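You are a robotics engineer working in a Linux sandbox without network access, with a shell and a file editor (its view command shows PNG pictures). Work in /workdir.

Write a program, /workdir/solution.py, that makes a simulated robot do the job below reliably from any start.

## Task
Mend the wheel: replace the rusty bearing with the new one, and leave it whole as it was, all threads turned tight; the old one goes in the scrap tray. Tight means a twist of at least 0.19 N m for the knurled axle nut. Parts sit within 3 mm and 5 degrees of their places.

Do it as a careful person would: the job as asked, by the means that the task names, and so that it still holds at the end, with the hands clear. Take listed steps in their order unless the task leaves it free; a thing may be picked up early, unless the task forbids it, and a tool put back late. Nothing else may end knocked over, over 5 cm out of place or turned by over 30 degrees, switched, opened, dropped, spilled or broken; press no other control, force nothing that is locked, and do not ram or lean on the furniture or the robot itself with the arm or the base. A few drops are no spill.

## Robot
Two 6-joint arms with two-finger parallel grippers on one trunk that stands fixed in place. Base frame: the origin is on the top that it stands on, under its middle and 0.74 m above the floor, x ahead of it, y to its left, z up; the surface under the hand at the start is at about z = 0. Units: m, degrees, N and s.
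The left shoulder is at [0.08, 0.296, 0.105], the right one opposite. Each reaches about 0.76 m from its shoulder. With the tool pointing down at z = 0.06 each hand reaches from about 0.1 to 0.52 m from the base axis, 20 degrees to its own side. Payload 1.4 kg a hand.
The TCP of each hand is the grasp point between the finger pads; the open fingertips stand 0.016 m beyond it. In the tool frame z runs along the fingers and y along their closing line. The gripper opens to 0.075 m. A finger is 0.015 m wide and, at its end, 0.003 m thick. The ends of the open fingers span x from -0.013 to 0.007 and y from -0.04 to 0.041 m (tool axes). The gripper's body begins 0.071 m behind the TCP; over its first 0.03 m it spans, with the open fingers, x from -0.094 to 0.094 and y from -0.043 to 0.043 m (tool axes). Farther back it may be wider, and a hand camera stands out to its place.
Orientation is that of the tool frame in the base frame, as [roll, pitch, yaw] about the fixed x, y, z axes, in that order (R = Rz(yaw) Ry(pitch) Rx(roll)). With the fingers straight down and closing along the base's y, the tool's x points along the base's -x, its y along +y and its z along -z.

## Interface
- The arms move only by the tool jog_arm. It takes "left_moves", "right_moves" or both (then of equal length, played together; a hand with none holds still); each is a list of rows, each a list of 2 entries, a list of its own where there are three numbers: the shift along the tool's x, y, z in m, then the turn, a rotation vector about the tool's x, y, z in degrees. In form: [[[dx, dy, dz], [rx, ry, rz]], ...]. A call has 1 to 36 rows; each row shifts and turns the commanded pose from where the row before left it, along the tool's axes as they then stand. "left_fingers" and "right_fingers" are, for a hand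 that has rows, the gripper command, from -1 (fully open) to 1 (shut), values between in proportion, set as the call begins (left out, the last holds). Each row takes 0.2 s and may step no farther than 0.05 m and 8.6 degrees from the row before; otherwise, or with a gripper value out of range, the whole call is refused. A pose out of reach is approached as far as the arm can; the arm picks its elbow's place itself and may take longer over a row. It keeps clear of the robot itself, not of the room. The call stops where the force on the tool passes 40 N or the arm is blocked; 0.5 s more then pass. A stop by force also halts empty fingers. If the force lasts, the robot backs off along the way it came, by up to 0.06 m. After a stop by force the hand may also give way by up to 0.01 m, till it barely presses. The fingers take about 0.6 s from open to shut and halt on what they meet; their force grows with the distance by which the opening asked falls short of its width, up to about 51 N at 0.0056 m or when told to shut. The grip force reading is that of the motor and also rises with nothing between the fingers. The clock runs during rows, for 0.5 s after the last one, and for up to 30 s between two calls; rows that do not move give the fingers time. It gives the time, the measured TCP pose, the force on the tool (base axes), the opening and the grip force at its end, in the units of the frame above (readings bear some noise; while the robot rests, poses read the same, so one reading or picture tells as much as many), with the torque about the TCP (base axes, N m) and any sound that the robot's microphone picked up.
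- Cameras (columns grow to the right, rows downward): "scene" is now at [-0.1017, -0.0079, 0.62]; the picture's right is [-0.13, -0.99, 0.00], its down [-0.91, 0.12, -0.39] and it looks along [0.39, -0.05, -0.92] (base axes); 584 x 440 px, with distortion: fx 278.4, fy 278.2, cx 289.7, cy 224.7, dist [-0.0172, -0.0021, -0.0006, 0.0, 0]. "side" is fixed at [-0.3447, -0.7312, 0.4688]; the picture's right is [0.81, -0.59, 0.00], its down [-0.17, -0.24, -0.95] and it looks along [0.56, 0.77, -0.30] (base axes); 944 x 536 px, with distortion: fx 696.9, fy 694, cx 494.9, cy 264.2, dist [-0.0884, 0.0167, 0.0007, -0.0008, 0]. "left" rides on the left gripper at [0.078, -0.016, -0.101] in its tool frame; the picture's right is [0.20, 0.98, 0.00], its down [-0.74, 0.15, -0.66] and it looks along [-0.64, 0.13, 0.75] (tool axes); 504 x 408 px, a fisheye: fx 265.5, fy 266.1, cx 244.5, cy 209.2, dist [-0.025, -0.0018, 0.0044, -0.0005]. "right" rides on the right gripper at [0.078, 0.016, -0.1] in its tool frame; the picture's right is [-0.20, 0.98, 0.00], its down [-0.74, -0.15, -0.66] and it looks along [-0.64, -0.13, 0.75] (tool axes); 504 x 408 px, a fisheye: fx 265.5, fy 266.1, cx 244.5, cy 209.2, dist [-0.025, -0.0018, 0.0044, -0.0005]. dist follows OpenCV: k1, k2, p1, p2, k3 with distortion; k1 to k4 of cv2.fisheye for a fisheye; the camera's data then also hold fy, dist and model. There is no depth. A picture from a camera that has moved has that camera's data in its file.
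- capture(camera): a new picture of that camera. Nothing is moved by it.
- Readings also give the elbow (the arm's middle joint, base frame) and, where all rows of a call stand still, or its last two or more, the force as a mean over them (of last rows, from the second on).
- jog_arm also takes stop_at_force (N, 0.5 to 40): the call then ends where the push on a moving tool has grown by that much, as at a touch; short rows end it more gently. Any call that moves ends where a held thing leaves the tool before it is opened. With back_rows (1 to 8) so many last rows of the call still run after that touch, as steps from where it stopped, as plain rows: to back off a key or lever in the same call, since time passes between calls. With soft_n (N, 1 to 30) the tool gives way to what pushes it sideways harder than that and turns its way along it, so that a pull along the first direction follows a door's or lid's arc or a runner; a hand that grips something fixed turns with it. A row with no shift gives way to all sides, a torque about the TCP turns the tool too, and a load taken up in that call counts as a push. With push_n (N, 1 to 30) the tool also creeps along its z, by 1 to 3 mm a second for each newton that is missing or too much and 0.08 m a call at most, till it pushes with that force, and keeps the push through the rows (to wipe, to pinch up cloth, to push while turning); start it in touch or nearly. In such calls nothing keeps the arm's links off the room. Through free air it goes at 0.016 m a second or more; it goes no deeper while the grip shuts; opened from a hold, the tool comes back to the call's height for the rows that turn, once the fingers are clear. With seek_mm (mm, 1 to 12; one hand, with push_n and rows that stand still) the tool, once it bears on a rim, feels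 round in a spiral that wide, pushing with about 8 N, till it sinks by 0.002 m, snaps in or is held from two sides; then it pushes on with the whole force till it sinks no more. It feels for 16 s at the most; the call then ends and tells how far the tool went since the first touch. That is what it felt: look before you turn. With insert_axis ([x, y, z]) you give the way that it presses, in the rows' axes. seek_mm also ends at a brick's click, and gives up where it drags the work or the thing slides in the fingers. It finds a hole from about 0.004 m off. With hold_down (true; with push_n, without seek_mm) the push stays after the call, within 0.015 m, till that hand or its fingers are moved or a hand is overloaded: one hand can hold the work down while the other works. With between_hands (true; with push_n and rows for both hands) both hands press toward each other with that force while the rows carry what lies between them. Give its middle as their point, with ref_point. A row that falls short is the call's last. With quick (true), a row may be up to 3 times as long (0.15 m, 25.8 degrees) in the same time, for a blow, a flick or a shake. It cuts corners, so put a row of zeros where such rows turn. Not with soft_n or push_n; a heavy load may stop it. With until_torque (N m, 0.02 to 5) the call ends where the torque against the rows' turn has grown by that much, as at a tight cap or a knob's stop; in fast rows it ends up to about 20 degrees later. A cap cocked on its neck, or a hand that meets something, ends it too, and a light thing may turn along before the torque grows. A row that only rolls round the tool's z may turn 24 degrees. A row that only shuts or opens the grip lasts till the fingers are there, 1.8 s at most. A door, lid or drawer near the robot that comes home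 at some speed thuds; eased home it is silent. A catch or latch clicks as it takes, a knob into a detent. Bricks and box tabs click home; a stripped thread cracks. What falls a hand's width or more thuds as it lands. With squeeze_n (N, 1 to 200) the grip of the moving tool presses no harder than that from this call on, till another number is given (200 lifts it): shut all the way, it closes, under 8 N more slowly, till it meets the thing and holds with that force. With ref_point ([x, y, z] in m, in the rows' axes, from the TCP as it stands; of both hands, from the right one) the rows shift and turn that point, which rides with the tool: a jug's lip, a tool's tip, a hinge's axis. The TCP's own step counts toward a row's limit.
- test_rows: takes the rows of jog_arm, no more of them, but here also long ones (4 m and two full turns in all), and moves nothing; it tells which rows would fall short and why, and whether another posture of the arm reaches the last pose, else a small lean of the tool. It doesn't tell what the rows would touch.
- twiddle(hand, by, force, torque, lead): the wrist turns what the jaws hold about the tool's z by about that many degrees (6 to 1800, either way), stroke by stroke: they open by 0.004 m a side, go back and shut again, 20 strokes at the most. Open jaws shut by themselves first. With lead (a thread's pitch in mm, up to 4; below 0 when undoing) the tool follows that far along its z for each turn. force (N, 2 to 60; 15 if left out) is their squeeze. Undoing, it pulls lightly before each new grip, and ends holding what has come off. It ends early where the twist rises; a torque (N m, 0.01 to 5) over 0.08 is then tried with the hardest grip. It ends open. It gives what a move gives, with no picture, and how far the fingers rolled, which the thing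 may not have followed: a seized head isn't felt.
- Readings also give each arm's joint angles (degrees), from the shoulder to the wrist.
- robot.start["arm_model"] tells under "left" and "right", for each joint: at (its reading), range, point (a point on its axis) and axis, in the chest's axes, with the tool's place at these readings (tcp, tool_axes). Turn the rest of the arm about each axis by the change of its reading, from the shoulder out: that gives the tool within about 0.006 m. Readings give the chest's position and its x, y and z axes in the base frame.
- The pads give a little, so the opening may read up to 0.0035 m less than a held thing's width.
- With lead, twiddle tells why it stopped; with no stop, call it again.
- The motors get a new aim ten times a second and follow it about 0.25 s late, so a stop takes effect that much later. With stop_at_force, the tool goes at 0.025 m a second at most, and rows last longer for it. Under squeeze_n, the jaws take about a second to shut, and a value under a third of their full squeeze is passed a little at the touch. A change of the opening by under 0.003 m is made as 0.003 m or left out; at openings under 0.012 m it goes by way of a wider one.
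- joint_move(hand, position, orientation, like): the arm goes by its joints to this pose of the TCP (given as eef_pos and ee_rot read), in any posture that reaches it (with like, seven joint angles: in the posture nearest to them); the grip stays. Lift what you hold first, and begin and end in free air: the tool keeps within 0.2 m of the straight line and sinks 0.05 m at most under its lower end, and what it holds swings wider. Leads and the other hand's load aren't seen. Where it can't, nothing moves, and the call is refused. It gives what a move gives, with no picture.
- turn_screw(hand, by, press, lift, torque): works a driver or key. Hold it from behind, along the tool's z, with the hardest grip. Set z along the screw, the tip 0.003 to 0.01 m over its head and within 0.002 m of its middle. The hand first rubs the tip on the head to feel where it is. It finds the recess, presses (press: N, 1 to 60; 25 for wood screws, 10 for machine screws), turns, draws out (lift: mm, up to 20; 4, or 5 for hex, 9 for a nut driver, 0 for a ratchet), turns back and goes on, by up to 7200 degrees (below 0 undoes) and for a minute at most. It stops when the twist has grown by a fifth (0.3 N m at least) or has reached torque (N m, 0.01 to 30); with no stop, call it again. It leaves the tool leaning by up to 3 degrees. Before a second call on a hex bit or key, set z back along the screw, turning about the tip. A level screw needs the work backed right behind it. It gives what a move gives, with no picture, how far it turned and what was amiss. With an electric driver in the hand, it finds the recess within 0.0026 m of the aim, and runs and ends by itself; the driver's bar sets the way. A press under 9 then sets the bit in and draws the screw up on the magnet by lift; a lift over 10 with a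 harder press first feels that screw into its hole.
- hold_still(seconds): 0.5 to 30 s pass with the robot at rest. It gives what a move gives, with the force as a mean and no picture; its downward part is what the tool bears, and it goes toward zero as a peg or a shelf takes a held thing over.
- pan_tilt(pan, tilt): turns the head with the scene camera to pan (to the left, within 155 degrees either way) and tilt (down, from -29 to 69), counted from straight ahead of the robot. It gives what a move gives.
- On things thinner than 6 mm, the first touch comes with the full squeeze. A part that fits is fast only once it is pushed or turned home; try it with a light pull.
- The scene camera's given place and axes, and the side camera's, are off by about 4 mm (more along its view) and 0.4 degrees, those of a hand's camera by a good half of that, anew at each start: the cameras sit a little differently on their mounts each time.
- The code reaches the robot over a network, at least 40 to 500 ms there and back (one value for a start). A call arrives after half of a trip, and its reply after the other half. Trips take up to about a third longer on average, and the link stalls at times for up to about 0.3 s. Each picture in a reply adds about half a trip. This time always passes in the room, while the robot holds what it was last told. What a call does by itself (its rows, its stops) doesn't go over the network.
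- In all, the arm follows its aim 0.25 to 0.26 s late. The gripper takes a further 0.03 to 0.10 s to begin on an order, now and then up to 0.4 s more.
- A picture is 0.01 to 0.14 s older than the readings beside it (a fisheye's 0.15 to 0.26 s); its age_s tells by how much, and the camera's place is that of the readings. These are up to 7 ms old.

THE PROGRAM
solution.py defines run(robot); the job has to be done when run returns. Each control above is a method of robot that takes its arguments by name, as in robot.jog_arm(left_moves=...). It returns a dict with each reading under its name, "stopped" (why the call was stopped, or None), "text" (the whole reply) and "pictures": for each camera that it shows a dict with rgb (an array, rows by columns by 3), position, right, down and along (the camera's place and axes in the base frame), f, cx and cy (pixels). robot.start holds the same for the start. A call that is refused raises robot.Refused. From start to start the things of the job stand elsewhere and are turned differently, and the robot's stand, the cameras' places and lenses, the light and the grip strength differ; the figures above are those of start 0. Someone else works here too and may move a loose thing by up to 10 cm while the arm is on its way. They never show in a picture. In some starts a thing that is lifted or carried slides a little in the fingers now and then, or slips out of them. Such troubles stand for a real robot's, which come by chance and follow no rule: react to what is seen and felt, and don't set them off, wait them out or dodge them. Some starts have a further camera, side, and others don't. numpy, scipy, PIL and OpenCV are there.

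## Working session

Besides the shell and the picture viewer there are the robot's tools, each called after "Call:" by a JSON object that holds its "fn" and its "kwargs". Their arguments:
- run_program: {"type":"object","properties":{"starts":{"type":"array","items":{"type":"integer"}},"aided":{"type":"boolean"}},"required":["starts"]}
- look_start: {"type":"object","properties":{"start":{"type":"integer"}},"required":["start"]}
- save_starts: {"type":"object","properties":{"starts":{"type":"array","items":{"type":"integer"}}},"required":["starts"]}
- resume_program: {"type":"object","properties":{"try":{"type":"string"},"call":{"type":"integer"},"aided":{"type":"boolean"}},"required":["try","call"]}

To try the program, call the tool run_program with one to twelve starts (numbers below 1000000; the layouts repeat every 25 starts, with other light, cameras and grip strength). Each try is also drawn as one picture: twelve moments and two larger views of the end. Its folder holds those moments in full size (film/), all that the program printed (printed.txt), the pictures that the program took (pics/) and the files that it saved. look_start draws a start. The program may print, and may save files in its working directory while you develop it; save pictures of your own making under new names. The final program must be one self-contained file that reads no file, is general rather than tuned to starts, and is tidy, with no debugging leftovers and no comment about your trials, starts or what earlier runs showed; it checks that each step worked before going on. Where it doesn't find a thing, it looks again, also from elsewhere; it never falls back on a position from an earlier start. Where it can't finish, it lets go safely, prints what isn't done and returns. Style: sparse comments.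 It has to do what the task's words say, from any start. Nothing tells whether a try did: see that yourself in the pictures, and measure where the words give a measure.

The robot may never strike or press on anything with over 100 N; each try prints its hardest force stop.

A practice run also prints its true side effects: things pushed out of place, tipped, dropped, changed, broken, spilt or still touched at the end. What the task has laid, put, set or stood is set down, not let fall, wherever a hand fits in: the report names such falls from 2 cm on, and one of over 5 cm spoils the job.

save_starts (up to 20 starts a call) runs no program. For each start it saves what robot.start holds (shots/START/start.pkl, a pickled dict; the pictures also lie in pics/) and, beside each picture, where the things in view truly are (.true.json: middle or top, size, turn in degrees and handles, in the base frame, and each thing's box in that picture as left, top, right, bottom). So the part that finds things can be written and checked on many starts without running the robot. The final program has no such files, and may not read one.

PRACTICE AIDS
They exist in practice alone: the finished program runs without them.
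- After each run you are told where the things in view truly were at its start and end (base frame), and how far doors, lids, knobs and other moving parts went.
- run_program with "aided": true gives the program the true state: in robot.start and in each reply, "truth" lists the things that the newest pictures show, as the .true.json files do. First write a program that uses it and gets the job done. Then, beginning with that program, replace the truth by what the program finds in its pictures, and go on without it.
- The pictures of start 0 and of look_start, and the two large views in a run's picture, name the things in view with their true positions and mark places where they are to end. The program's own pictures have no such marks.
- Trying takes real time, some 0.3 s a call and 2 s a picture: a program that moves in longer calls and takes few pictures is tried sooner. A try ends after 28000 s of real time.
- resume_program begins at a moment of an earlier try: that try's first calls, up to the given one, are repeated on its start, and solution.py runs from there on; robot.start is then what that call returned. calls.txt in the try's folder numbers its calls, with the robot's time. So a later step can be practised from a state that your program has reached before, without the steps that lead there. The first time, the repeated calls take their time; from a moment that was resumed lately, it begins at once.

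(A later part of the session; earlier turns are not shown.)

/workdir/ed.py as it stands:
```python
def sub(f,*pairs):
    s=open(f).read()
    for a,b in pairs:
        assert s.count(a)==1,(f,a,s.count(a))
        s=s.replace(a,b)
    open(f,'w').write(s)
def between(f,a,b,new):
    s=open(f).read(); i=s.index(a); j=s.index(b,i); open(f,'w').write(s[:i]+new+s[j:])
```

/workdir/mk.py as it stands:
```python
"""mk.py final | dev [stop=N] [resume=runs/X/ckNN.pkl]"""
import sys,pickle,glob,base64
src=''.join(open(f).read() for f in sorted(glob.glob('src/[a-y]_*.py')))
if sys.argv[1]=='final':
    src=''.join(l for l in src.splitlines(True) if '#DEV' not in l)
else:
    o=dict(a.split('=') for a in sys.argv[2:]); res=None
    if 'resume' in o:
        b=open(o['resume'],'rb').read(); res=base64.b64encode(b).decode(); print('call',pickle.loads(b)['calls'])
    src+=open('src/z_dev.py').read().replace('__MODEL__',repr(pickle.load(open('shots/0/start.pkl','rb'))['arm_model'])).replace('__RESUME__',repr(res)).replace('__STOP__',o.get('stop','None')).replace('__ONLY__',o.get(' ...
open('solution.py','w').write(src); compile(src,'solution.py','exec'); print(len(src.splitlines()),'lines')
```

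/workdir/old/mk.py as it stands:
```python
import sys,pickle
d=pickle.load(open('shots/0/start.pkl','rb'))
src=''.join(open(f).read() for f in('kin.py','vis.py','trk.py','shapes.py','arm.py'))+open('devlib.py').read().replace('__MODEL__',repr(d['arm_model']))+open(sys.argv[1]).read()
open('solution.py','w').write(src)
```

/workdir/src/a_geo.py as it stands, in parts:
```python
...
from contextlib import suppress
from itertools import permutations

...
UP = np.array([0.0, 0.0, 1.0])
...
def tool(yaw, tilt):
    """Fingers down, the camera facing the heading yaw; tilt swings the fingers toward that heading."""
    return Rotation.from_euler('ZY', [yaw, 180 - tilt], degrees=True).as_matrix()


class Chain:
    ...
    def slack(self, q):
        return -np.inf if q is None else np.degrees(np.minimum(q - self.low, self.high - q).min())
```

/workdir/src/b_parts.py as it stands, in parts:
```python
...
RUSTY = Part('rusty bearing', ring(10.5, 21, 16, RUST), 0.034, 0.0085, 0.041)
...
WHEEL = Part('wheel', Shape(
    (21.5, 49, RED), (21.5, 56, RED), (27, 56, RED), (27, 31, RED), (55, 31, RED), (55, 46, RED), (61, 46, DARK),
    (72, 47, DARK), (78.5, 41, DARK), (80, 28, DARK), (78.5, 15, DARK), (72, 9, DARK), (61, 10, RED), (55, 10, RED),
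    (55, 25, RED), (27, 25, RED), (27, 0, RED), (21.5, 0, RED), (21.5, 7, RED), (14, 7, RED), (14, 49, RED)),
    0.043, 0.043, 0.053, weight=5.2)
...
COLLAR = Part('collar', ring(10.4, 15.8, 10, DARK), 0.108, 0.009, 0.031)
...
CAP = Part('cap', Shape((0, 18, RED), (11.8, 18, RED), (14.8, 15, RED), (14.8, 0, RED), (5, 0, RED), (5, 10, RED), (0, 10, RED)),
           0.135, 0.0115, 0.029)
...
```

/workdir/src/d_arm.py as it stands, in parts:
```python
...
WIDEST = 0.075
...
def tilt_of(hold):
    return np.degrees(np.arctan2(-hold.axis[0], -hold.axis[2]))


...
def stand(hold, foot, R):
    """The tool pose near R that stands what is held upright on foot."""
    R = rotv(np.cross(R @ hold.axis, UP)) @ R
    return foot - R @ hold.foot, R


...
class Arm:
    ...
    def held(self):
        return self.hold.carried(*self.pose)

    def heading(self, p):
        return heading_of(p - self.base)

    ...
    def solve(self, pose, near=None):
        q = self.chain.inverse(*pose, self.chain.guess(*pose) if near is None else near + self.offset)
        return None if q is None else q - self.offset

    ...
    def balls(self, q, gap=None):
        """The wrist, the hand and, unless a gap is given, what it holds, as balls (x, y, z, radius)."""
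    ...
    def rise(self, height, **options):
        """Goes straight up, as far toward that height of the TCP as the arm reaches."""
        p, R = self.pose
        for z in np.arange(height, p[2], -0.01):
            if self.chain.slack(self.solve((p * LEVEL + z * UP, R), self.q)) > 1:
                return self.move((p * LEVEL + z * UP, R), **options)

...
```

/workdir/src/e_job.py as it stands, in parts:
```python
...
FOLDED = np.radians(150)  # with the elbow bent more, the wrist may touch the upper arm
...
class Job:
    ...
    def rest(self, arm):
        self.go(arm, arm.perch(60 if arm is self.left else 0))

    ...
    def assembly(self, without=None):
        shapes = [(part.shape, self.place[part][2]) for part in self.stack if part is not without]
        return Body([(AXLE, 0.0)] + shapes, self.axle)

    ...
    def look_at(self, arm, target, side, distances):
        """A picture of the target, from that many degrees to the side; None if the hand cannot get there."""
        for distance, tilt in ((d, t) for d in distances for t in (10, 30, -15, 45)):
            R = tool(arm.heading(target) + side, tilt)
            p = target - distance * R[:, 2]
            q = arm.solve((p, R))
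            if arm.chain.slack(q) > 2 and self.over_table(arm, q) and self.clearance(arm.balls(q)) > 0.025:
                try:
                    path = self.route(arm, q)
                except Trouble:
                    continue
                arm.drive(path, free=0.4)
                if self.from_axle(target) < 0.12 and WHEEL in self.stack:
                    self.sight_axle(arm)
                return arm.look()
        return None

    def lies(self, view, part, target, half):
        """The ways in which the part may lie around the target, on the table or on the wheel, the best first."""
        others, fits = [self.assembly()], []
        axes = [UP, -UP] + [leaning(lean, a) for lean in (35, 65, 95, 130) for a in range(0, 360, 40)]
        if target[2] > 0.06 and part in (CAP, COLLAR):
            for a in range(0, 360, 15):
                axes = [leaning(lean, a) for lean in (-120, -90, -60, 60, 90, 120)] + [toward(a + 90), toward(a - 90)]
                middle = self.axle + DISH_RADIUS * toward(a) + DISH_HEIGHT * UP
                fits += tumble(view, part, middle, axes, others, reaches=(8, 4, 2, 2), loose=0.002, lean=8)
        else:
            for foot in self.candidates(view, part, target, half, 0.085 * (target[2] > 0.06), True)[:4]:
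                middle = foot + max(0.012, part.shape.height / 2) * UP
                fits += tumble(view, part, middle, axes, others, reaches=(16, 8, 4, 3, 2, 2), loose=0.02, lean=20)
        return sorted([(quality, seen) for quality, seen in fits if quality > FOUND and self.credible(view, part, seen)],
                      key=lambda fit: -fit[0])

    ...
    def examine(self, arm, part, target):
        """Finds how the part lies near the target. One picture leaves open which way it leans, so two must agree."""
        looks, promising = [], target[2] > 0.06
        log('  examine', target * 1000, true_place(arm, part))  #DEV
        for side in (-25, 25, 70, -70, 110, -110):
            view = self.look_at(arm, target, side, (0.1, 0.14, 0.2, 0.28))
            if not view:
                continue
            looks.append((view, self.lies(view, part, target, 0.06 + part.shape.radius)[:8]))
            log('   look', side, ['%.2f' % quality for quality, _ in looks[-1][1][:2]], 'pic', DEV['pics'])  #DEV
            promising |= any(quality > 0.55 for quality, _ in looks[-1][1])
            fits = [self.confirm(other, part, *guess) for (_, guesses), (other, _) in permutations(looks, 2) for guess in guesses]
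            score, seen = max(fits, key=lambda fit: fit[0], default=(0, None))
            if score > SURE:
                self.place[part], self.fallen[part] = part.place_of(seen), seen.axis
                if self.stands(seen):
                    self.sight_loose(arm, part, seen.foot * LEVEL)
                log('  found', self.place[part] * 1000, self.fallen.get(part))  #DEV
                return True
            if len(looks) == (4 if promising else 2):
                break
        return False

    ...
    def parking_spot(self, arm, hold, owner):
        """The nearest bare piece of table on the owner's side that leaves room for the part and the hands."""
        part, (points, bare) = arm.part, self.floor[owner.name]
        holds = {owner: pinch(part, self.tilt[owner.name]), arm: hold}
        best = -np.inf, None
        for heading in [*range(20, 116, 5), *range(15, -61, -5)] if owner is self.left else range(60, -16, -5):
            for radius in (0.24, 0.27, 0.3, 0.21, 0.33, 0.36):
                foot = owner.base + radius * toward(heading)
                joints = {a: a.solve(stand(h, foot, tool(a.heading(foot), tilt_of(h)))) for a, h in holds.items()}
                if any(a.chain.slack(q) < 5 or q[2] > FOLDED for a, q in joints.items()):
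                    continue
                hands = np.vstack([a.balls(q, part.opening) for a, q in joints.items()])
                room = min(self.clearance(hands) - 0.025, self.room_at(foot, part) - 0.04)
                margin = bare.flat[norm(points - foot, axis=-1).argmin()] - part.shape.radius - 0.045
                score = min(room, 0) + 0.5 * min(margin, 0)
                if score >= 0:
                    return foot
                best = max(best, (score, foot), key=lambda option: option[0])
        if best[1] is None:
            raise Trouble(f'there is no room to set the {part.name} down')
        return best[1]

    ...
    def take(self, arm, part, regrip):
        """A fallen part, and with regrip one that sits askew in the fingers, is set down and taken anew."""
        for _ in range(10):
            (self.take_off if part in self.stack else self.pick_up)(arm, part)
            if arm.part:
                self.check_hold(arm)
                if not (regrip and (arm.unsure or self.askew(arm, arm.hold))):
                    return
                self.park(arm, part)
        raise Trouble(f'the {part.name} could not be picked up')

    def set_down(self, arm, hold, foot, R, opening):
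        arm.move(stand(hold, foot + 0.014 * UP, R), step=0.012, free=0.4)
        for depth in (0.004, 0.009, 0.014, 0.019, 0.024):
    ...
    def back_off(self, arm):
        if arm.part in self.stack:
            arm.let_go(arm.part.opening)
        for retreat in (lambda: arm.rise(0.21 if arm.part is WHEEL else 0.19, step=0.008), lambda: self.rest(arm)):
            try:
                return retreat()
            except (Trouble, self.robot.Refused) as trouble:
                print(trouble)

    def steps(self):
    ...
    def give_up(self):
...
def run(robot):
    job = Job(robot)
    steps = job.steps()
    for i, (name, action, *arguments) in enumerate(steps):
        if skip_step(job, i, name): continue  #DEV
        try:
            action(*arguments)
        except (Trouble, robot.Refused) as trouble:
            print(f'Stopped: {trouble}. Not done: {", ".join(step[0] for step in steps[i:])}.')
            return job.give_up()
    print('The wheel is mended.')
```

Call:
{"fn": "run_program", "kwargs": {"starts": [150,152,156,159,161,163], "aided": true}}

```text
start 150: the program ran to its end; ended at 667 s after 412 calls; force stops 0; side effects: none; picture: runs/063_start150/film.png
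truly, at the start (base frame, m): bearing middle [0.041, -0.127, 0.008], turned -161.0 degrees; sack truck wheel middle [0.165, 0.05, 0.071], turned -90.0 degrees; bearing middle [0.165, 0.05, 0.1], turned -90.0 degrees; spacer collar middle [0.165, 0.05, 0.113], turned -90.0 degrees; knurled axle nut middle [0.165, 0.05, 0.127], turned -90.0 degrees; hub cap middle [0.165, 0.05, 0.144], turned -90.0 degrees; scrap tray inside top [0.26, -0.22, 0.004], turned -90.0 degrees; leaflet middle [0.397, 0.095, 0.133], turned -91.0 degrees; scrap tray middle [0.26, -0.22, 0.018], turned -90.0 degrees; deadbolt middle [0.665, -0.01, 0.01], turned -11.0 degrees
truly, at the end (base frame, m): bearing middle [0.165, 0.05, 0.042], turned 158.0 degrees; sack truck wheel middle [0.165, 0.05, 0.071], turned -69.0 degrees; bearing middle [0.263, 0.513, 0.008], turned 22.0 degrees; spacer collar middle [0.364, 0.49, 0.005], turned 8.0 degrees; knurled axle nut middle [0.274, 0.45, 0.008], turned -36.0 degrees; hub cap middle [0.339, 0.409, 0.009], turned -2.0 degrees; rusty bearing middle [0.262, -0.222, 0.012], turned -43.0 degrees; scrap tray inside top [0.26, -0.22, 0.004], turned -90.0 degrees; scrap tray middle [0.26, -0.22, 0.018], turned -90.0 degrees; leaflet middle [0.417, 0.093, 0.133], turned -92.0 degrees
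truly, parts that move: way bar (green end pushed in: it drives in; red: o slides from -5 (shut) to 5 (open) mm: 5 at the start, 5 to 5 on the way, 5 at the end; electric cross screwdriver shaft turns from 0 (shut) to 360 (open) degrees: -0 at the start, -0 to -0 on the way, -0 at the end
wheel: test drop
wheel: test drop
The wheel is mended.

start 152: the program ran to its end; ended at 645 s after 402 calls; force stops 0; side effects: none; picture: runs/063_start152/film.png
truly, at the start (base frame, m): bearing middle [0.111, -0.098, 0.008], turned -143.0 degrees; sack truck wheel middle [0.165, 0.05, 0.071], turned -90.0 degrees; bearing middle [0.165, 0.05, 0.1], turned -90.0 degrees; spacer collar middle [0.165, 0.05, 0.113], turned -90.0 degrees; knurled axle nut middle [0.165, 0.05, 0.127], turned -90.0 degrees; hub cap middle [0.165, 0.05, 0.144], turned -90.0 degrees; scrap tray inside top [0.26, -0.22, 0.004], turned -90.0 degrees; scrap tray middle [0.26, -0.22, 0.018], turned -90.0 degrees; leaflet middle [0.466, 0.005, 0.133], turned -87.0 degrees
truly, at the end (base frame, m): bearing middle [0.165, 0.05, 0.042], turned 150.0 degrees; sack truck wheel middle [0.165, 0.049, 0.071], turned -114.0 degrees; bearing middle [0.23, 0.424, 0.008], turned 19.0 degrees; spacer collar middle [0.314, 0.459, 0.005], turned 16.0 degrees; knurled axle nut middle [0.381, 0.416, 0.008], turned -67.0 degrees; hub cap middle [0.293, 0.383, 0.009], turned -3.0 degrees; rusty bearing middle [0.261, -0.226, 0.012], turned -42.0 degrees; scrap tray inside top [0.26, -0.22, 0.004], turned -90.0 degrees; scrap tray middle [0.26, -0.22, 0.018], turned -90.0 degrees; leaflet middle [0.466, 0.005, 0.133], turned -87.0 degrees
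truly, parts that move: way bar (green end pushed in: it drives in; red: o slides from -5 (shut) to 5 (open) mm: 5 at the start, 5 to 5 on the way, 5 at the end; electric cross screwdriver shaft turns from 0 (shut) to 360 (open) degrees: -0 at the start, -0 to -0 on the way, -0 at the end
wheel: test drop
wheel: test drop
The wheel is mended.

start 156: the program ran to its end; ended at 949 s after 531 calls; force stops 0; side effects: truck wheel is still touched; picture: runs/063_start156/film.png
truly, at the start (base frame, m): bearing middle [0.245, -0.038, 0.008], turned -126.0 degrees; sack truck wheel middle [0.165, 0.05, 0.071], turned -90.0 degrees; bearing middle [0.165, 0.05, 0.1], turned -90.0 degrees; spacer collar middle [0.165, 0.05, 0.113], turned -90.0 degrees; knurled axle nut middle [0.165, 0.05, 0.127], turned -90.0 degrees; hub cap middle [0.165, 0.05, 0.144], turned -90.0 degrees; scrap tray inside top [0.26, -0.22, 0.004], turned -90.0 degrees; scrap tray middle [0.26, -0.22, 0.018], turned -90.0 degrees; leaflet middle [0.459, 0.046, 0.133], turned -94.0 degrees; deadbolt middle [0.665, -0.01, 0.01], turned -11.0 degrees
truly, at the end (base frame, m): bearing middle [0.165, 0.05, 0.042], turned 174.0 degrees; sack truck wheel middle [0.13, 0.142, 0.05], turned -89.0 degrees; bearing middle [0.318, 0.542, 0.008], turned 25.0 degrees; spacer collar middle [0.307, 0.46, 0.005], turned 14.0 degrees; knurled axle nut middle [0.368, 0.404, 0.008], turned 18.0 degrees; hub cap middle [0.286, 0.373, 0.009], turned -1.0 degrees; rusty bearing middle [0.262, -0.217, 0.012], turned -136.0 degrees; scrap tray inside top [0.261, -0.218, 0.004], turned -90.0 degrees; scrap tray middle [0.261, -0.218, 0.018], turned -90.0 degrees; bolt keep middle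 [0.315, 0.75, 0.012], turned -86.0 degrees; leaflet middle [0.459, 0.046, 0.133], turned -94.0 degrees
truly, parts that move: way bar (green end pushed in: it drives in; red: o slides from -5 (shut) to 5 (open) mm: 5 at the start, 5 to 5 on the way, 5 at the end; electric cross screwdriver shaft turns from 0 (shut) to 360 (open) degrees: -0 at the start, -0 to -0 on the way, -0 at the end
wheel: test drop
wheel: test drop
wheel: the left hand camera does not find the wheel
wheel: the right hand camera does not find the wheel
wheel: the left hand camera does not find the wheel
wheel: the right hand camera does not find the wheel
Stopped: the wheel could not be put in its place. Not done: fitting the wheel, fitting the outer bea

start 159: the program ran to its end; ended at 573 s after 358 calls; force stops 0; side effects: none; picture: runs/063_start159/film.png
truly, at the start (base frame, m): bearing middle [0.169, -0.07, 0.008], turned -69.0 degrees; sack truck wheel middle [0.165, 0.05, 0.071], turned -90.0 degrees; bearing middle [0.165, 0.05, 0.1], turned -90.0 degrees; spacer collar middle [0.165, 0.05, 0.113], turned -90.0 degrees; knurled axle nut middle [0.165, 0.05, 0.127], turned -90.0 degrees; hub cap middle [0.165, 0.05, 0.144], turned -90.0 degrees; scrap tray inside top [0.26, -0.22, 0.004], turned -90.0 degrees; scrap tray middle [0.26, -0.22, 0.018], turned -90.0 degrees; leaflet middle [0.436, 0.118, 0.133], turned -84.0 degrees; deadbolt middle [0.665, -0.01, 0.01], turned -11.0 degrees
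truly, at the end (base frame, m): bearing middle [0.165, 0.05, 0.042], turned -99.0 degrees; sack truck wheel middle [0.165, 0.05, 0.071], turned 73.0 degrees; bearing middle [0.302, 0.564, 0.008], turned 31.0 degrees; spacer collar middle [0.297, 0.479, 0.005], turned 20.0 degrees; knurled axle nut middle [0.361, 0.428, 0.008], turned 23.0 degrees; hub cap middle [0.278, 0.399, 0.009], turned 2.0 degrees; rusty bearing middle [0.257, -0.226, 0.012], turned -44.0 degrees; scrap tray inside top [0.26, -0.22, 0.004], turned -90.0 degrees; scrap tray middle [0.26, -0.22, 0.018], turned -90.0 degrees; leaflet middle [0.463, 0.115, 0.133], turned -91.0 degrees
truly, parts that move: way bar (green end pushed in: it drives in; red: o slides from -5 (shut) to 5 (open) mm: 5 at the start, 5 to 5 on the way, 5 at the end; electric cross screwdriver shaft turns from 0 (shut) to 360 (open) degrees: -0 at the start, -0 to -0 on the way, -0 at the end
wheel: test drop
wheel: test drop
The wheel is mended.

start 161: the program ran to its end; ended at 736 s after 421 calls; force stops 0; side effects: none; picture: runs/063_start161/film.png
truly, at the start (base frame, m): bearing middle [0.249, -0.055, 0.008], turned -153.0 degrees; sack truck wheel middle [0.165, 0.05, 0.071], turned -90.0 degrees; bearing middle [0.165, 0.05, 0.1], turned -90.0 degrees; spacer collar middle [0.165, 0.05, 0.113], turned -90.0 degrees; knurled axle nut middle [0.165, 0.05, 0.127], turned -90.0 degrees; hub cap middle [0.165, 0.05, 0.144], turned -90.0 degrees; scrap tray inside top [0.26, -0.22, 0.004], turned -90.0 degrees; scrap tray middle [0.26, -0.22, 0.018], turned -90.0 degrees; leaflet middle [0.429, 0.111, 0.133], turned -99.0 degrees; deadbolt middle [0.665, -0.01, 0.01], turned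 -11.0 degrees
truly, at the end (base frame, m): bearing middle [0.165, 0.05, 0.042], turned -21.0 degrees; sack truck wheel middle [0.165, 0.05, 0.071], turned -64.0 degrees; bearing middle [0.303, 0.521, 0.008], turned 18.0 degrees; spacer collar middle [0.246, 0.461, 0.005], turned 21.0 degrees; knurled axle nut middle [0.349, 0.448, 0.008], turned -10.0 degrees; hub cap middle [0.282, 0.389, 0.009], turned -2.0 degrees; rusty bearing middle [0.26, -0.224, 0.012], turned -43.0 degrees; scrap tray inside top [0.26, -0.22, 0.004], turned -90.0 degrees; scrap tray middle [0.26, -0.22, 0.018], turned -90.0 degrees; leaflet middle [0.429, 0.111, 0.133], turned -99.0 degrees
truly, parts that move: way bar (green end pushed in: it drives in; red: o slides from -5 (shut) to 5 (open) mm: 5 at the start, 5 to 5 on the way, 5 at the end
wheel: test drop
wheel: test drop
The wheel is mended.

start 163: the program ran to its end; ended at 767 s after 653 calls; force stops 0; side effects: none; picture: runs/063_start163/film.png
truly, at the start (base frame, m): bearing middle [0.028, -0.146, 0.008], turned -109.0 degrees; sack truck wheel middle [0.165, -0.05, 0.071], turned -90.0 degrees; bearing middle [0.165, -0.05, 0.1], turned -90.0 degrees; spacer collar middle [0.165, -0.05, 0.113], turned -90.0 degrees; knurled axle nut middle [0.165, -0.05, 0.127], turned -90.0 degrees; hub cap middle [0.165, -0.05, 0.144], turned -90.0 degrees; scrap tray inside top [0.26, -0.32, 0.004], turned -90.0 degrees; scrap tray middle [0.26, -0.32, 0.018], turned -90.0 degrees; leaflet middle [0.436, 0.033, 0.133], turned -109.0 degrees; bolt keep middle [0.315, 0.65, 0.012], turned -86.0 degrees; way bar (green end pushed in: it drives in; red: o middle [0.514, 0.713, 0.108], slid to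 0.005 (shut -0.005, open 0.005); electric cross screwdriver middle [0.519, 0.713, 0.159], turned -90.0 degrees; electric cross screwdriver shaft middle [0.52, 0.713, 0.055], turned to -0.0 degrees (shut 0.0, open 360.0); door key middle [0.429, 0.735, 0.042], turned -90.0 degrees
truly, at the end (base frame, m): bearing middle [0.165, -0.05, 0.042], turned -161.0 degrees; sack truck wheel middle [0.166, -0.05, 0.071], turned 76.0 degrees; bearing middle [0.315, 0.505, 0.008], turned 24.0 degrees; spacer collar middle [0.245, 0.445, 0.005], turned 23.0 degrees; knurled axle nut middle [0.356, 0.431, 0.008], turned 13.0 degrees; hub cap middle [0.303, 0.38, 0.009], turned -3.0 degrees; rusty bearing middle [0.259, -0.319, 0.012], turned -30.0 degrees; scrap tray inside top [0.26, -0.32, 0.004], turned -90.0 degrees; scrap tray middle [0.26, -0.32, 0.018], turned -90.0 degrees; leaflet middle [0.436, 0.033, 0.133], turned -109.0 degrees
truly, parts that move: way bar (green end pushed in: it drives in; red: o slides from -5 (shut) to 5 (open) mm: 5 at the start, 5 to 5 on the way, 5 at the end; electric cross screwdriver shaft turns from 0 (shut) to 360 (open) degrees: -0 at the start, -0 to -0 on the way, -0 at the end
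wheel: test drop
wheel: test drop
The wheel is mended.
```

```bash
cd /workdir; grep -A400 DROP runs/063_start156/log.txt | awk '$1>560 || $1+0==0' | grep -v "route\|  try\|settle\|fit base\| lie " | cut -c1-150 | head -50
```

```text
wheel: test drop
 562 === step 14 fitting the wheel call 336 real 781
 564   approach [176.1 499.4   0. ] [ 0.2  1.7 -0.9  1.9  0.5 -0.9]
 564   chose tilt 13 yaw 0 aside 0 room 44 passing 50 grade 13
 568   fit wheel q=0.84 [ 1.3 -1.1 -0.1] [0.9 0.1] pic 104
 570   fit wheel q=0.78 [-0.4 -1.2  0.5] [0.5 0. ] pic 105
 574   grip wheel gap 52.8 49.8 TRUE [182 485   0] t0 y39
 578   fit hold q=0.68 [ 0.7  0.4 -0.5] [-0.3 -0.4] pic 107
 588 DROP wheel from [127.1 136.  164.5] to [(array([130., 145.,  51.]), 20)] axle 0.04 pic 108
wheel: test drop
 593   sweep [127.1 136.    0. ] True
 593   promise 0.96
 593   examine [125.9 133.1  67.5] TRUE [130 145  23] t20 y-91
 599    look -25 [] pic 111
 606    look 25 [] pic 112
 612    look 70 [] pic 113
 622    look -70 [] pic 114
 629   sweep [160.  104.1   0. ] True
 638   sweep [160.  44.   0.] True
 638   sweep [ 3.2 87.6  0. ] False
 644   sweep [265.5 221.3   0. ] True
 649   sweep [265.5 378.9   0. ] True
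 654   sweep [ 278.  -127.6    0. ] True
 660   sweep [ -64.1 -163.5    0. ] True
 673   sweep [160.  496.1   0. ] True
 681   sweep [508.2 128.1   0. ] True
 687   sweep [  3.2 512.6   0. ] True
 692   sweep [508.2 472.1   0. ] True
 696   sweep [278.  727.8   0. ] True
 699   sweep [-64.1 763.7   0. ] True
wheel: the left hand camera does not find the wheel
 713   sweep [127.1 136.    0. ] True
 713   promise 0.84
 713   examine [137.2 132.   65.2] TRUE [129 142  23] t20 y-89
 719    look -25 [] pic 129
 726    look 25 [] pic 130
 738   sweep [160.  44.   0.] True
 744   sweep [278.  127.8   0. ] True
 744   sweep [-64.1 163.7   0. ] False
 750   sweep [ 160.  -103.9    0. ] True
 750   sweep [  3.2 -87.4   0. ] False
 757   sweep [ 265.5 -221.1    0. ] True
 760   sweep [ 508.2 -127.9    0. ] True
 760   sweep [ 265.5 -378.7    0. ] False
 760   sweep [ 160.  -495.9    0. ] False
 760   sweep [   3.2 -512.4    0. ] False
 760   sweep [ 508.2 -471.9    0. ] False
 760   sweep [ 278.  -727.6    0. ] False
 760   sweep [ -64.1 -763.5    0. ] False
wheel: the right hand camera does not find the wheel
```

View /workdir/runs/063_start156/film.png

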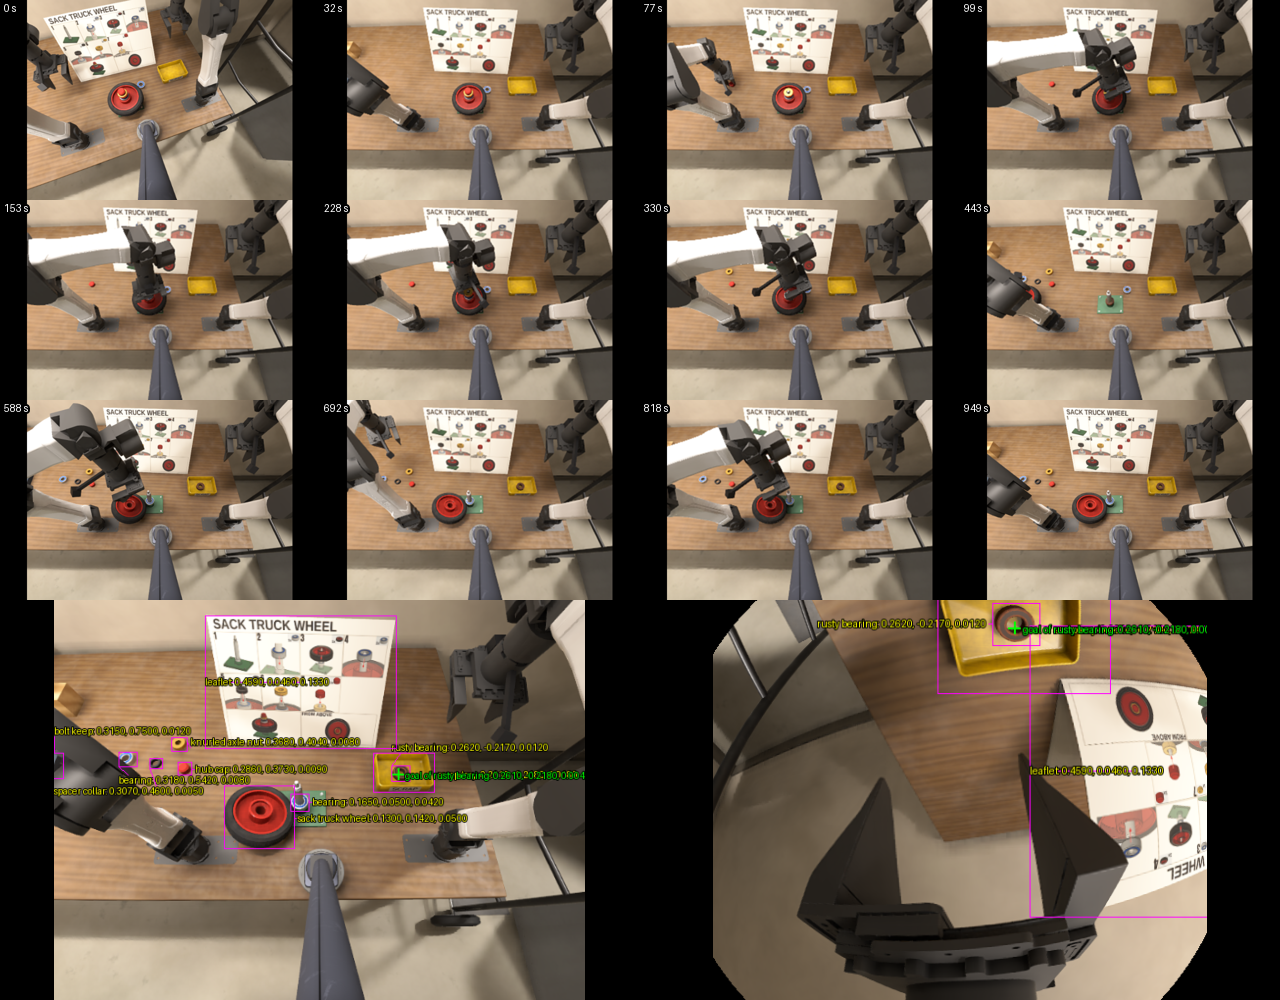

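```bash
cd /workdir; python3 - <<'E'
from ed import sub
sub('src/e_job.py',
 ("""        others, fits = [self.assembly()], []
""","""        others, fits, on_wheel = [self.assembly()], [], target[2] > 0.06 and part is not WHEEL
"""),
 ("if target[2] > 0.06 and part in (CAP, COLLAR):","if on_wheel and part in (CAP, COLLAR):"),
 ("0.085 * (target[2] > 0.06), True)","0.085 * on_wheel, True)"),
 ("side, (0.1, 0.14, 0.2, 0.28))","side, part.shape.radius + np.array([0.08, 0.12, 0.18, 0.26]))"))
E
grep -n "DROP\|=== step 14" runs/063_start156/log.txt; grep -n "588\." runs/063_start156/calls.txt | head -3;  awk '{print}' runs/063_start156/calls.txt | sed -n 350,362p | cut -c1-140
```

```text
132: 419 DROP wheel from [191.1 501.9  71.9] to [(array([182., 485.,  28.]), 0)] axle 0.04 pic 74
198: 562 === step 14 fitting the wheel call 336 real 781
224: 588 DROP wheel from [127.1 136.  164.5] to [(array([130., 145.,  51.]), 20)] axle 0.04 pic 108
355:355 588.0 s capture
350 578.1 s capture
351 578.8 s test_rows
352 585.6 s jog_arm
353 586.9 s jog_arm
354 587.9 s jog_arm
355 588.0 s capture
356 589.0 s jog_arm
357 590.1 s jog_arm
358 590.9 s joint_move
359 591.1 s test_rows
360 593.1 s jog_arm
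361 593.3 s capture
362 596.1 s capture
```

```bash
cd /workdir; python3 mk.py dev resume=runs/063_start156/ck14.pkl lost=wheel,127,136 stop=15
```

```text
call 336
1818 lines
```

Call:
{"fn": "resume_program", "kwargs": {"try": "runs/063_start156", "call": 357, "aided": true}}

```text
start 156: the program ran to its end; ended at 744 s after 82 calls; force stops 0; side effects: truck wheel is still touched; picture: runs/064_start156/film.png
truly, at the start (base frame, m): bearing middle [0.245, -0.038, 0.008], turned -126.0 degrees; sack truck wheel middle [0.165, 0.05, 0.071], turned -90.0 degrees; bearing middle [0.165, 0.05, 0.1], turned -90.0 degrees; spacer collar middle [0.165, 0.05, 0.113], turned -90.0 degrees; knurled axle nut middle [0.165, 0.05, 0.127], turned -90.0 degrees; hub cap middle [0.165, 0.05, 0.144], turned -90.0 degrees; scrap tray inside top [0.26, -0.22, 0.004], turned -90.0 degrees; scrap tray middle [0.26, -0.22, 0.018], turned -90.0 degrees; leaflet middle [0.459, 0.046, 0.133], turned -94.0 degrees; deadbolt middle [0.665, -0.01, 0.01], turned -11.0 degrees
truly, at the end (base frame, m): bearing middle [0.165, 0.05, 0.042], turned 176.0 degrees; sack truck wheel middle [0.129, 0.131, 0.128], turned -90.0 degrees; bearing middle [0.318, 0.542, 0.008], turned 25.0 degrees; spacer collar middle [0.307, 0.46, 0.005], turned 14.0 degrees; knurled axle nut middle [0.368, 0.404, 0.008], turned 18.0 degrees; hub cap middle [0.286, 0.373, 0.009], turned -1.0 degrees; leaflet middle [0.459, 0.046, 0.133], turned -94.0 degrees; bolt keep middle [0.315, 0.75, 0.012], turned -86.0 degrees; scrap tray middle [0.261, -0.218, 0.018], turned -90.0 degrees
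truly, parts that move: way bar (green end pushed in: it drives in; red: o slides from -5 (shut) to 5 (open) mm: 5 at the start, 5 to 5 on the way, 5 at the end; electric cross screwdriver shaft turns from 0 (shut) to 360 (open) degrees: -0 at the start, -0 to -0 on the way, -0 at the end
that far
wheel: the right arm cannot reach that far
wheel: the right arm cannot reach that far
wheel: the right arm cannot reach that far
wheel: the right arm cannot reach that far
wheel: the right arm cannot reach that far
wheel: the right arm cannot reach that far
Stopped: the wheel could not be put in its place. Not done: fitting the wheel, fitting the outer bea
the right arm finds no clear way
```

```bash
cd /workdir; cat runs/064_start156/log.txt | grep -v "settle\|fit base\| lie " | cut -c1-170 | head -70
```

```text
   0 === step 14 wheel call 336 real 657
 591 route left [115.9 163.3 167.4] vias 0 room 73
 593   sweep [127. 136.   0.] True
 593   promise 0.97
 593   examine [127.2 136.7  67.8] TRUE [130 145  23] t20 y-91
 593 route left [146.6 130.4 167.4] vias 0 room 55
 598   sweep [160.  104.1   0. ] True
 598 route left [149.3  71.5 167.4] vias 0 room 25
 605   sweep [160.  44.   0.] True
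 605 route left [ 35.5 208.3 216.5] vias 0 room 26
 613   sweep [ 3.2 87.6  0. ] True
 613 route left [237.9 231.8 167.4] vias 0 room 66
 620   sweep [265.5 221.3   0. ] True
 620 route left [237.9 368.4 167.4] vias 0 room 82
 626   sweep [265.5 378.9   0. ] True
 626 route left [239.4 -51.8 147.2] vias 0 room 32
 631   sweep [ 278.  -127.6    0. ] True
 631 route left [ -0.1  75.5 247.5] vias 0 room 20
 637   sweep [ -64.1 -163.5    0. ] True
 637 route left [146.6 469.8 167.4] vias 0 room 46
 647   sweep [160.  496.1   0. ] True
 647 route left [391.5 172.9 216.5] vias 0 room 34
 654   sweep [508.2 128.1   0. ] True
 654 route left [ 10.8 484.1 167.4] vias 0 room 35
 662   sweep [  3.2 512.6   0. ] True
 662 route left [428.9 441.7 147.2] vias 0 room 82
 667   sweep [508.2 472.1   0. ] True
 667 route left [239.4 652.  147.2] vias 0 room 102
 670   sweep [278.  727.8   0. ] True
 670 route left [-42.1 681.6 147.2] vias 0 room 110
 674   sweep [-64.1 763.7   0. ] True
wheel: the left hand camera does not find the wheel
 677 route left [162.8 480.6 211.1] vias 0 room 126
 681 route right [ 96.9  47.7 216.5] vias 0 room 56
 686   sweep [110.1 172.    0. ] True
 686   promise 0.84
 686   examine [139.8 134.6  67.4] TRUE [129 143  23] t20 y-89
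 686 route right [ 93.5  69.4 206. ] vias 0 room 31
 691    look -25 ['0.90', '0.89'] pic 18
 691 route right [160.   57.1 206. ] vias 0 room 31
 698    look 25 ['0.73'] pic 19
 698   found [136.8 131.5  24.1] [ 0.2 -0.2  1. ]
 698 route right [ 232.2 -220.9  215.5] vias 0 room 40
 706   approach [136.8 131.5  24.1] [ 1.2 -0.3 -0.4  0.3  0.8 -3.8]
 706   try tilt 25 yaw 60 aside 0 room 13 passing 29 grade 11 
 706   chose tilt 25 yaw 60 aside 0 room 13 passing 29 grade 11
 714   fit wheel fallen 0 q=0.62 [-0.5  6.   3.9] [ 0.4 -1. ] pic 20
 716   fit wheel fallen 0 q=0.56 [-0.5 -0.2  0.5] [-0.5 -0.3] pic 21
 720   grip wheel gap 53.2 49.9 TRUE [129 143  23] t19 y-89
 724   fit hold q=0.62 [-1.6 -0.9  0.9] [0.3 1.9] pic 23
wheel: the right arm cannot reach that far
wheel: the right arm cannot reach that far
wheel: the right arm cannot reach that far
wheel: the right arm cannot reach that far
wheel: the right arm cannot reach that far
wheel: the right arm cannot reach that far
wheel: the right arm cannot reach that far
wheel: the right arm cannot reach that far
wheel: the right arm cannot reach that far
Stopped: the wheel could not be put in its place. Not done: fitting the wheel, fitting the outer bearing, fitting the collar, fitting the nut, fitting the cap, clearing t
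 741 route left [162.8 480.6 211.1] vias 0 room 125
 744 route right [ 411.2 -360.9  112.6] vias 0 room -86
 744 route right [ 411.2 -360.9  112.6] vias 1 room -31
 744 route right [ 411.2 -360.9  112.6] vias 1 room -33
 744 route right [ 411.2 -360.9  112.6] vias 1 room -30
 744 route right [ 411.2 -360.9  112.6] vias 1 room -31
 744 route right [ 411.2 -360.9  112.6] vias 1 room -27
 744 route right [ 411.2 -360.9  112.6] vias 1 room -41
 744 route right [ 411.2 -360.9  112.6] vias 1 room -29
 744 route right [ 411.2 -360.9  112.6] vias 1 room -30
```

```bash
cd /workdir; python3 - <<'E'
from ed import sub, between
sub('src/e_job.py',
 ("""        for distance, tilt in ((d, t) for d in distances for t in (10, 30, -15, 45)):
            R = tool(arm.heading(target) + side, tilt)
            p = target - distance * R[:, 2]
""","""        for distance, beyond, tilt in product(distances, (0, 0.07), (10, 30, -15, 45)):
            R = tool(arm.heading(target) + side, tilt)
            p = target - distance * R[:, 2] - beyond * R[:, 0]
"""),
 ("""                joints = {a: a.solve(stand(h, foot, tool(a.heading(foot), tilt_of(h)))) for a, h in holds.items()}
                if any(a.chain.slack(q) < 5 or q[2] > FOLDED for a, q in joints.items()):
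                    continue
                hands = np.vstack([a.balls(q, part.opening) for a, q in joints.items()])
""","""                joints = [(a, a.solve(stand(h, foot + z * UP, tool(a.heading(foot), tilt_of(h)))))
                          for a, h in holds.items() for z in (0, 0.06)]
                if any(a.chain.slack(q) < 5 or q[2] > FOLDED for a, q in joints):
                    continue
                hands = np.vstack([a.balls(q, part.opening) for a, q in joints])
"""),
 ("""                best = max(best, (score, foot), key=lambda option: option[0])
""","""                if room > -0.035 and score > best[0]:
                    best = score, foot
"""),
 ("""        for retreat in (lambda: arm.rise(0.21 if arm.part is WHEEL else 0.19, step=0.008), lambda: self.rest(arm)):
            try:
                return retreat()
            except (Trouble, self.robot.Refused) as trouble:
                print(trouble)
""","""        if not self.manages(arm.rise, 0.21 if arm.part is WHEEL else 0.19, step=0.008):
            self.manages(self.rest, arm)

    def manages(self, action, *arguments, **options):
        try:
            action(*arguments, **options)
        except (Trouble, self.robot.Refused) as trouble:
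            print(trouble)
            return False
        return True
"""),
 ("""            try:
                if arm.part:
                    (self.scrap if arm.part is RUSTY else self.park)(arm, arm.part)
                self.rest(arm)
            except (Trouble, self.robot.Refused) as trouble:
                print(trouble)
""","""            if arm.part:
                self.manages(self.scrap if arm.part is RUSTY else self.park, arm, arm.part)
            if arm.part:
                p, R = arm.pose
                self.manages(arm.move, (p - arm.held.foot[2] * UP, R), step=0.005, stop_at_force=15)
                self.manages(arm.let_go, WIDEST)
                self.back_off(arm)
            self.manages(self.rest, arm)
"""),
 ("""        try:
            action(*arguments)
        except (Trouble, robot.Refused) as trouble:
            print(f'Stopped: {trouble}. Not done: {", ".join(step[0] for step in steps[i:])}.')
            return job.give_up()
""","""        if not job.manages(action, *arguments):
            print(f'Not done: {", ".join(step[0] for step in steps[i:])}.')
            return job.give_up()
"""))
sub('src/a_geo.py',("import permutations","import permutations, product"))
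E
python3 - <<'E'
from off import *
print(tool(0,0))
E
python3 mk.py dev resume=runs/063_start156/ck14.pkl lost=wheel,127,136 stop=15
```

```text
[[-1.  0.  0.]
 [ 0.  1.  0.]
 [-0.  0. -1.]]
call 336
1825 lines
```

Call:
{"fn": "resume_program", "kwargs": {"try": "runs/063_start156", "call": 357, "aided": true}}

```text
start 156: the program ran to its end; ended at 723 s after 87 calls; force stops 0; side effects: none; picture: runs/065_start156/film.png
truly, at the start (base frame, m): bearing middle [0.245, -0.038, 0.008], turned -126.0 degrees; sack truck wheel middle [0.165, 0.05, 0.071], turned -90.0 degrees; bearing middle [0.165, 0.05, 0.1], turned -90.0 degrees; spacer collar middle [0.165, 0.05, 0.113], turned -90.0 degrees; knurled axle nut middle [0.165, 0.05, 0.127], turned -90.0 degrees; hub cap middle [0.165, 0.05, 0.144], turned -90.0 degrees; scrap tray inside top [0.26, -0.22, 0.004], turned -90.0 degrees; scrap tray middle [0.26, -0.22, 0.018], turned -90.0 degrees; leaflet middle [0.459, 0.046, 0.133], turned -94.0 degrees; deadbolt middle [0.665, -0.01, 0.01], turned -11.0 degrees
truly, at the end (base frame, m): bearing middle [0.165, 0.05, 0.042], turned 174.0 degrees; sack truck wheel middle [0.165, 0.05, 0.071], turned -113.0 degrees; bearing middle [0.318, 0.542, 0.008], turned 25.0 degrees; spacer collar middle [0.307, 0.46, 0.005], turned 14.0 degrees; knurled axle nut middle [0.368, 0.404, 0.008], turned 18.0 degrees; hub cap middle [0.286, 0.373, 0.009], turned -1.0 degrees; rusty bearing middle [0.262, -0.217, 0.012], turned -136.0 degrees; scrap tray inside top [0.261, -0.218, 0.004], turned -90.0 degrees; scrap tray middle [0.261, -0.218, 0.018], turned -90.0 degrees; leaflet middle [0.459, 0.046, 0.133], turned -94.0 degrees
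The wheel is mended.
```

```bash
cd /workdir; rm -rf old/src_065; cp -r src old/src_065; cat mkonly.sh; sh mkonly.sh
```

```text
python3 mk.py dev only=1 && python3 - <<'F'
s=open('/workdir/solution.py').read()
s=s.replace("        for _ in range(10):\n            try:","        for _ in range(4):\n            try:")
open('/workdir/solution.py','w').write(s)
F
1825 lines
```

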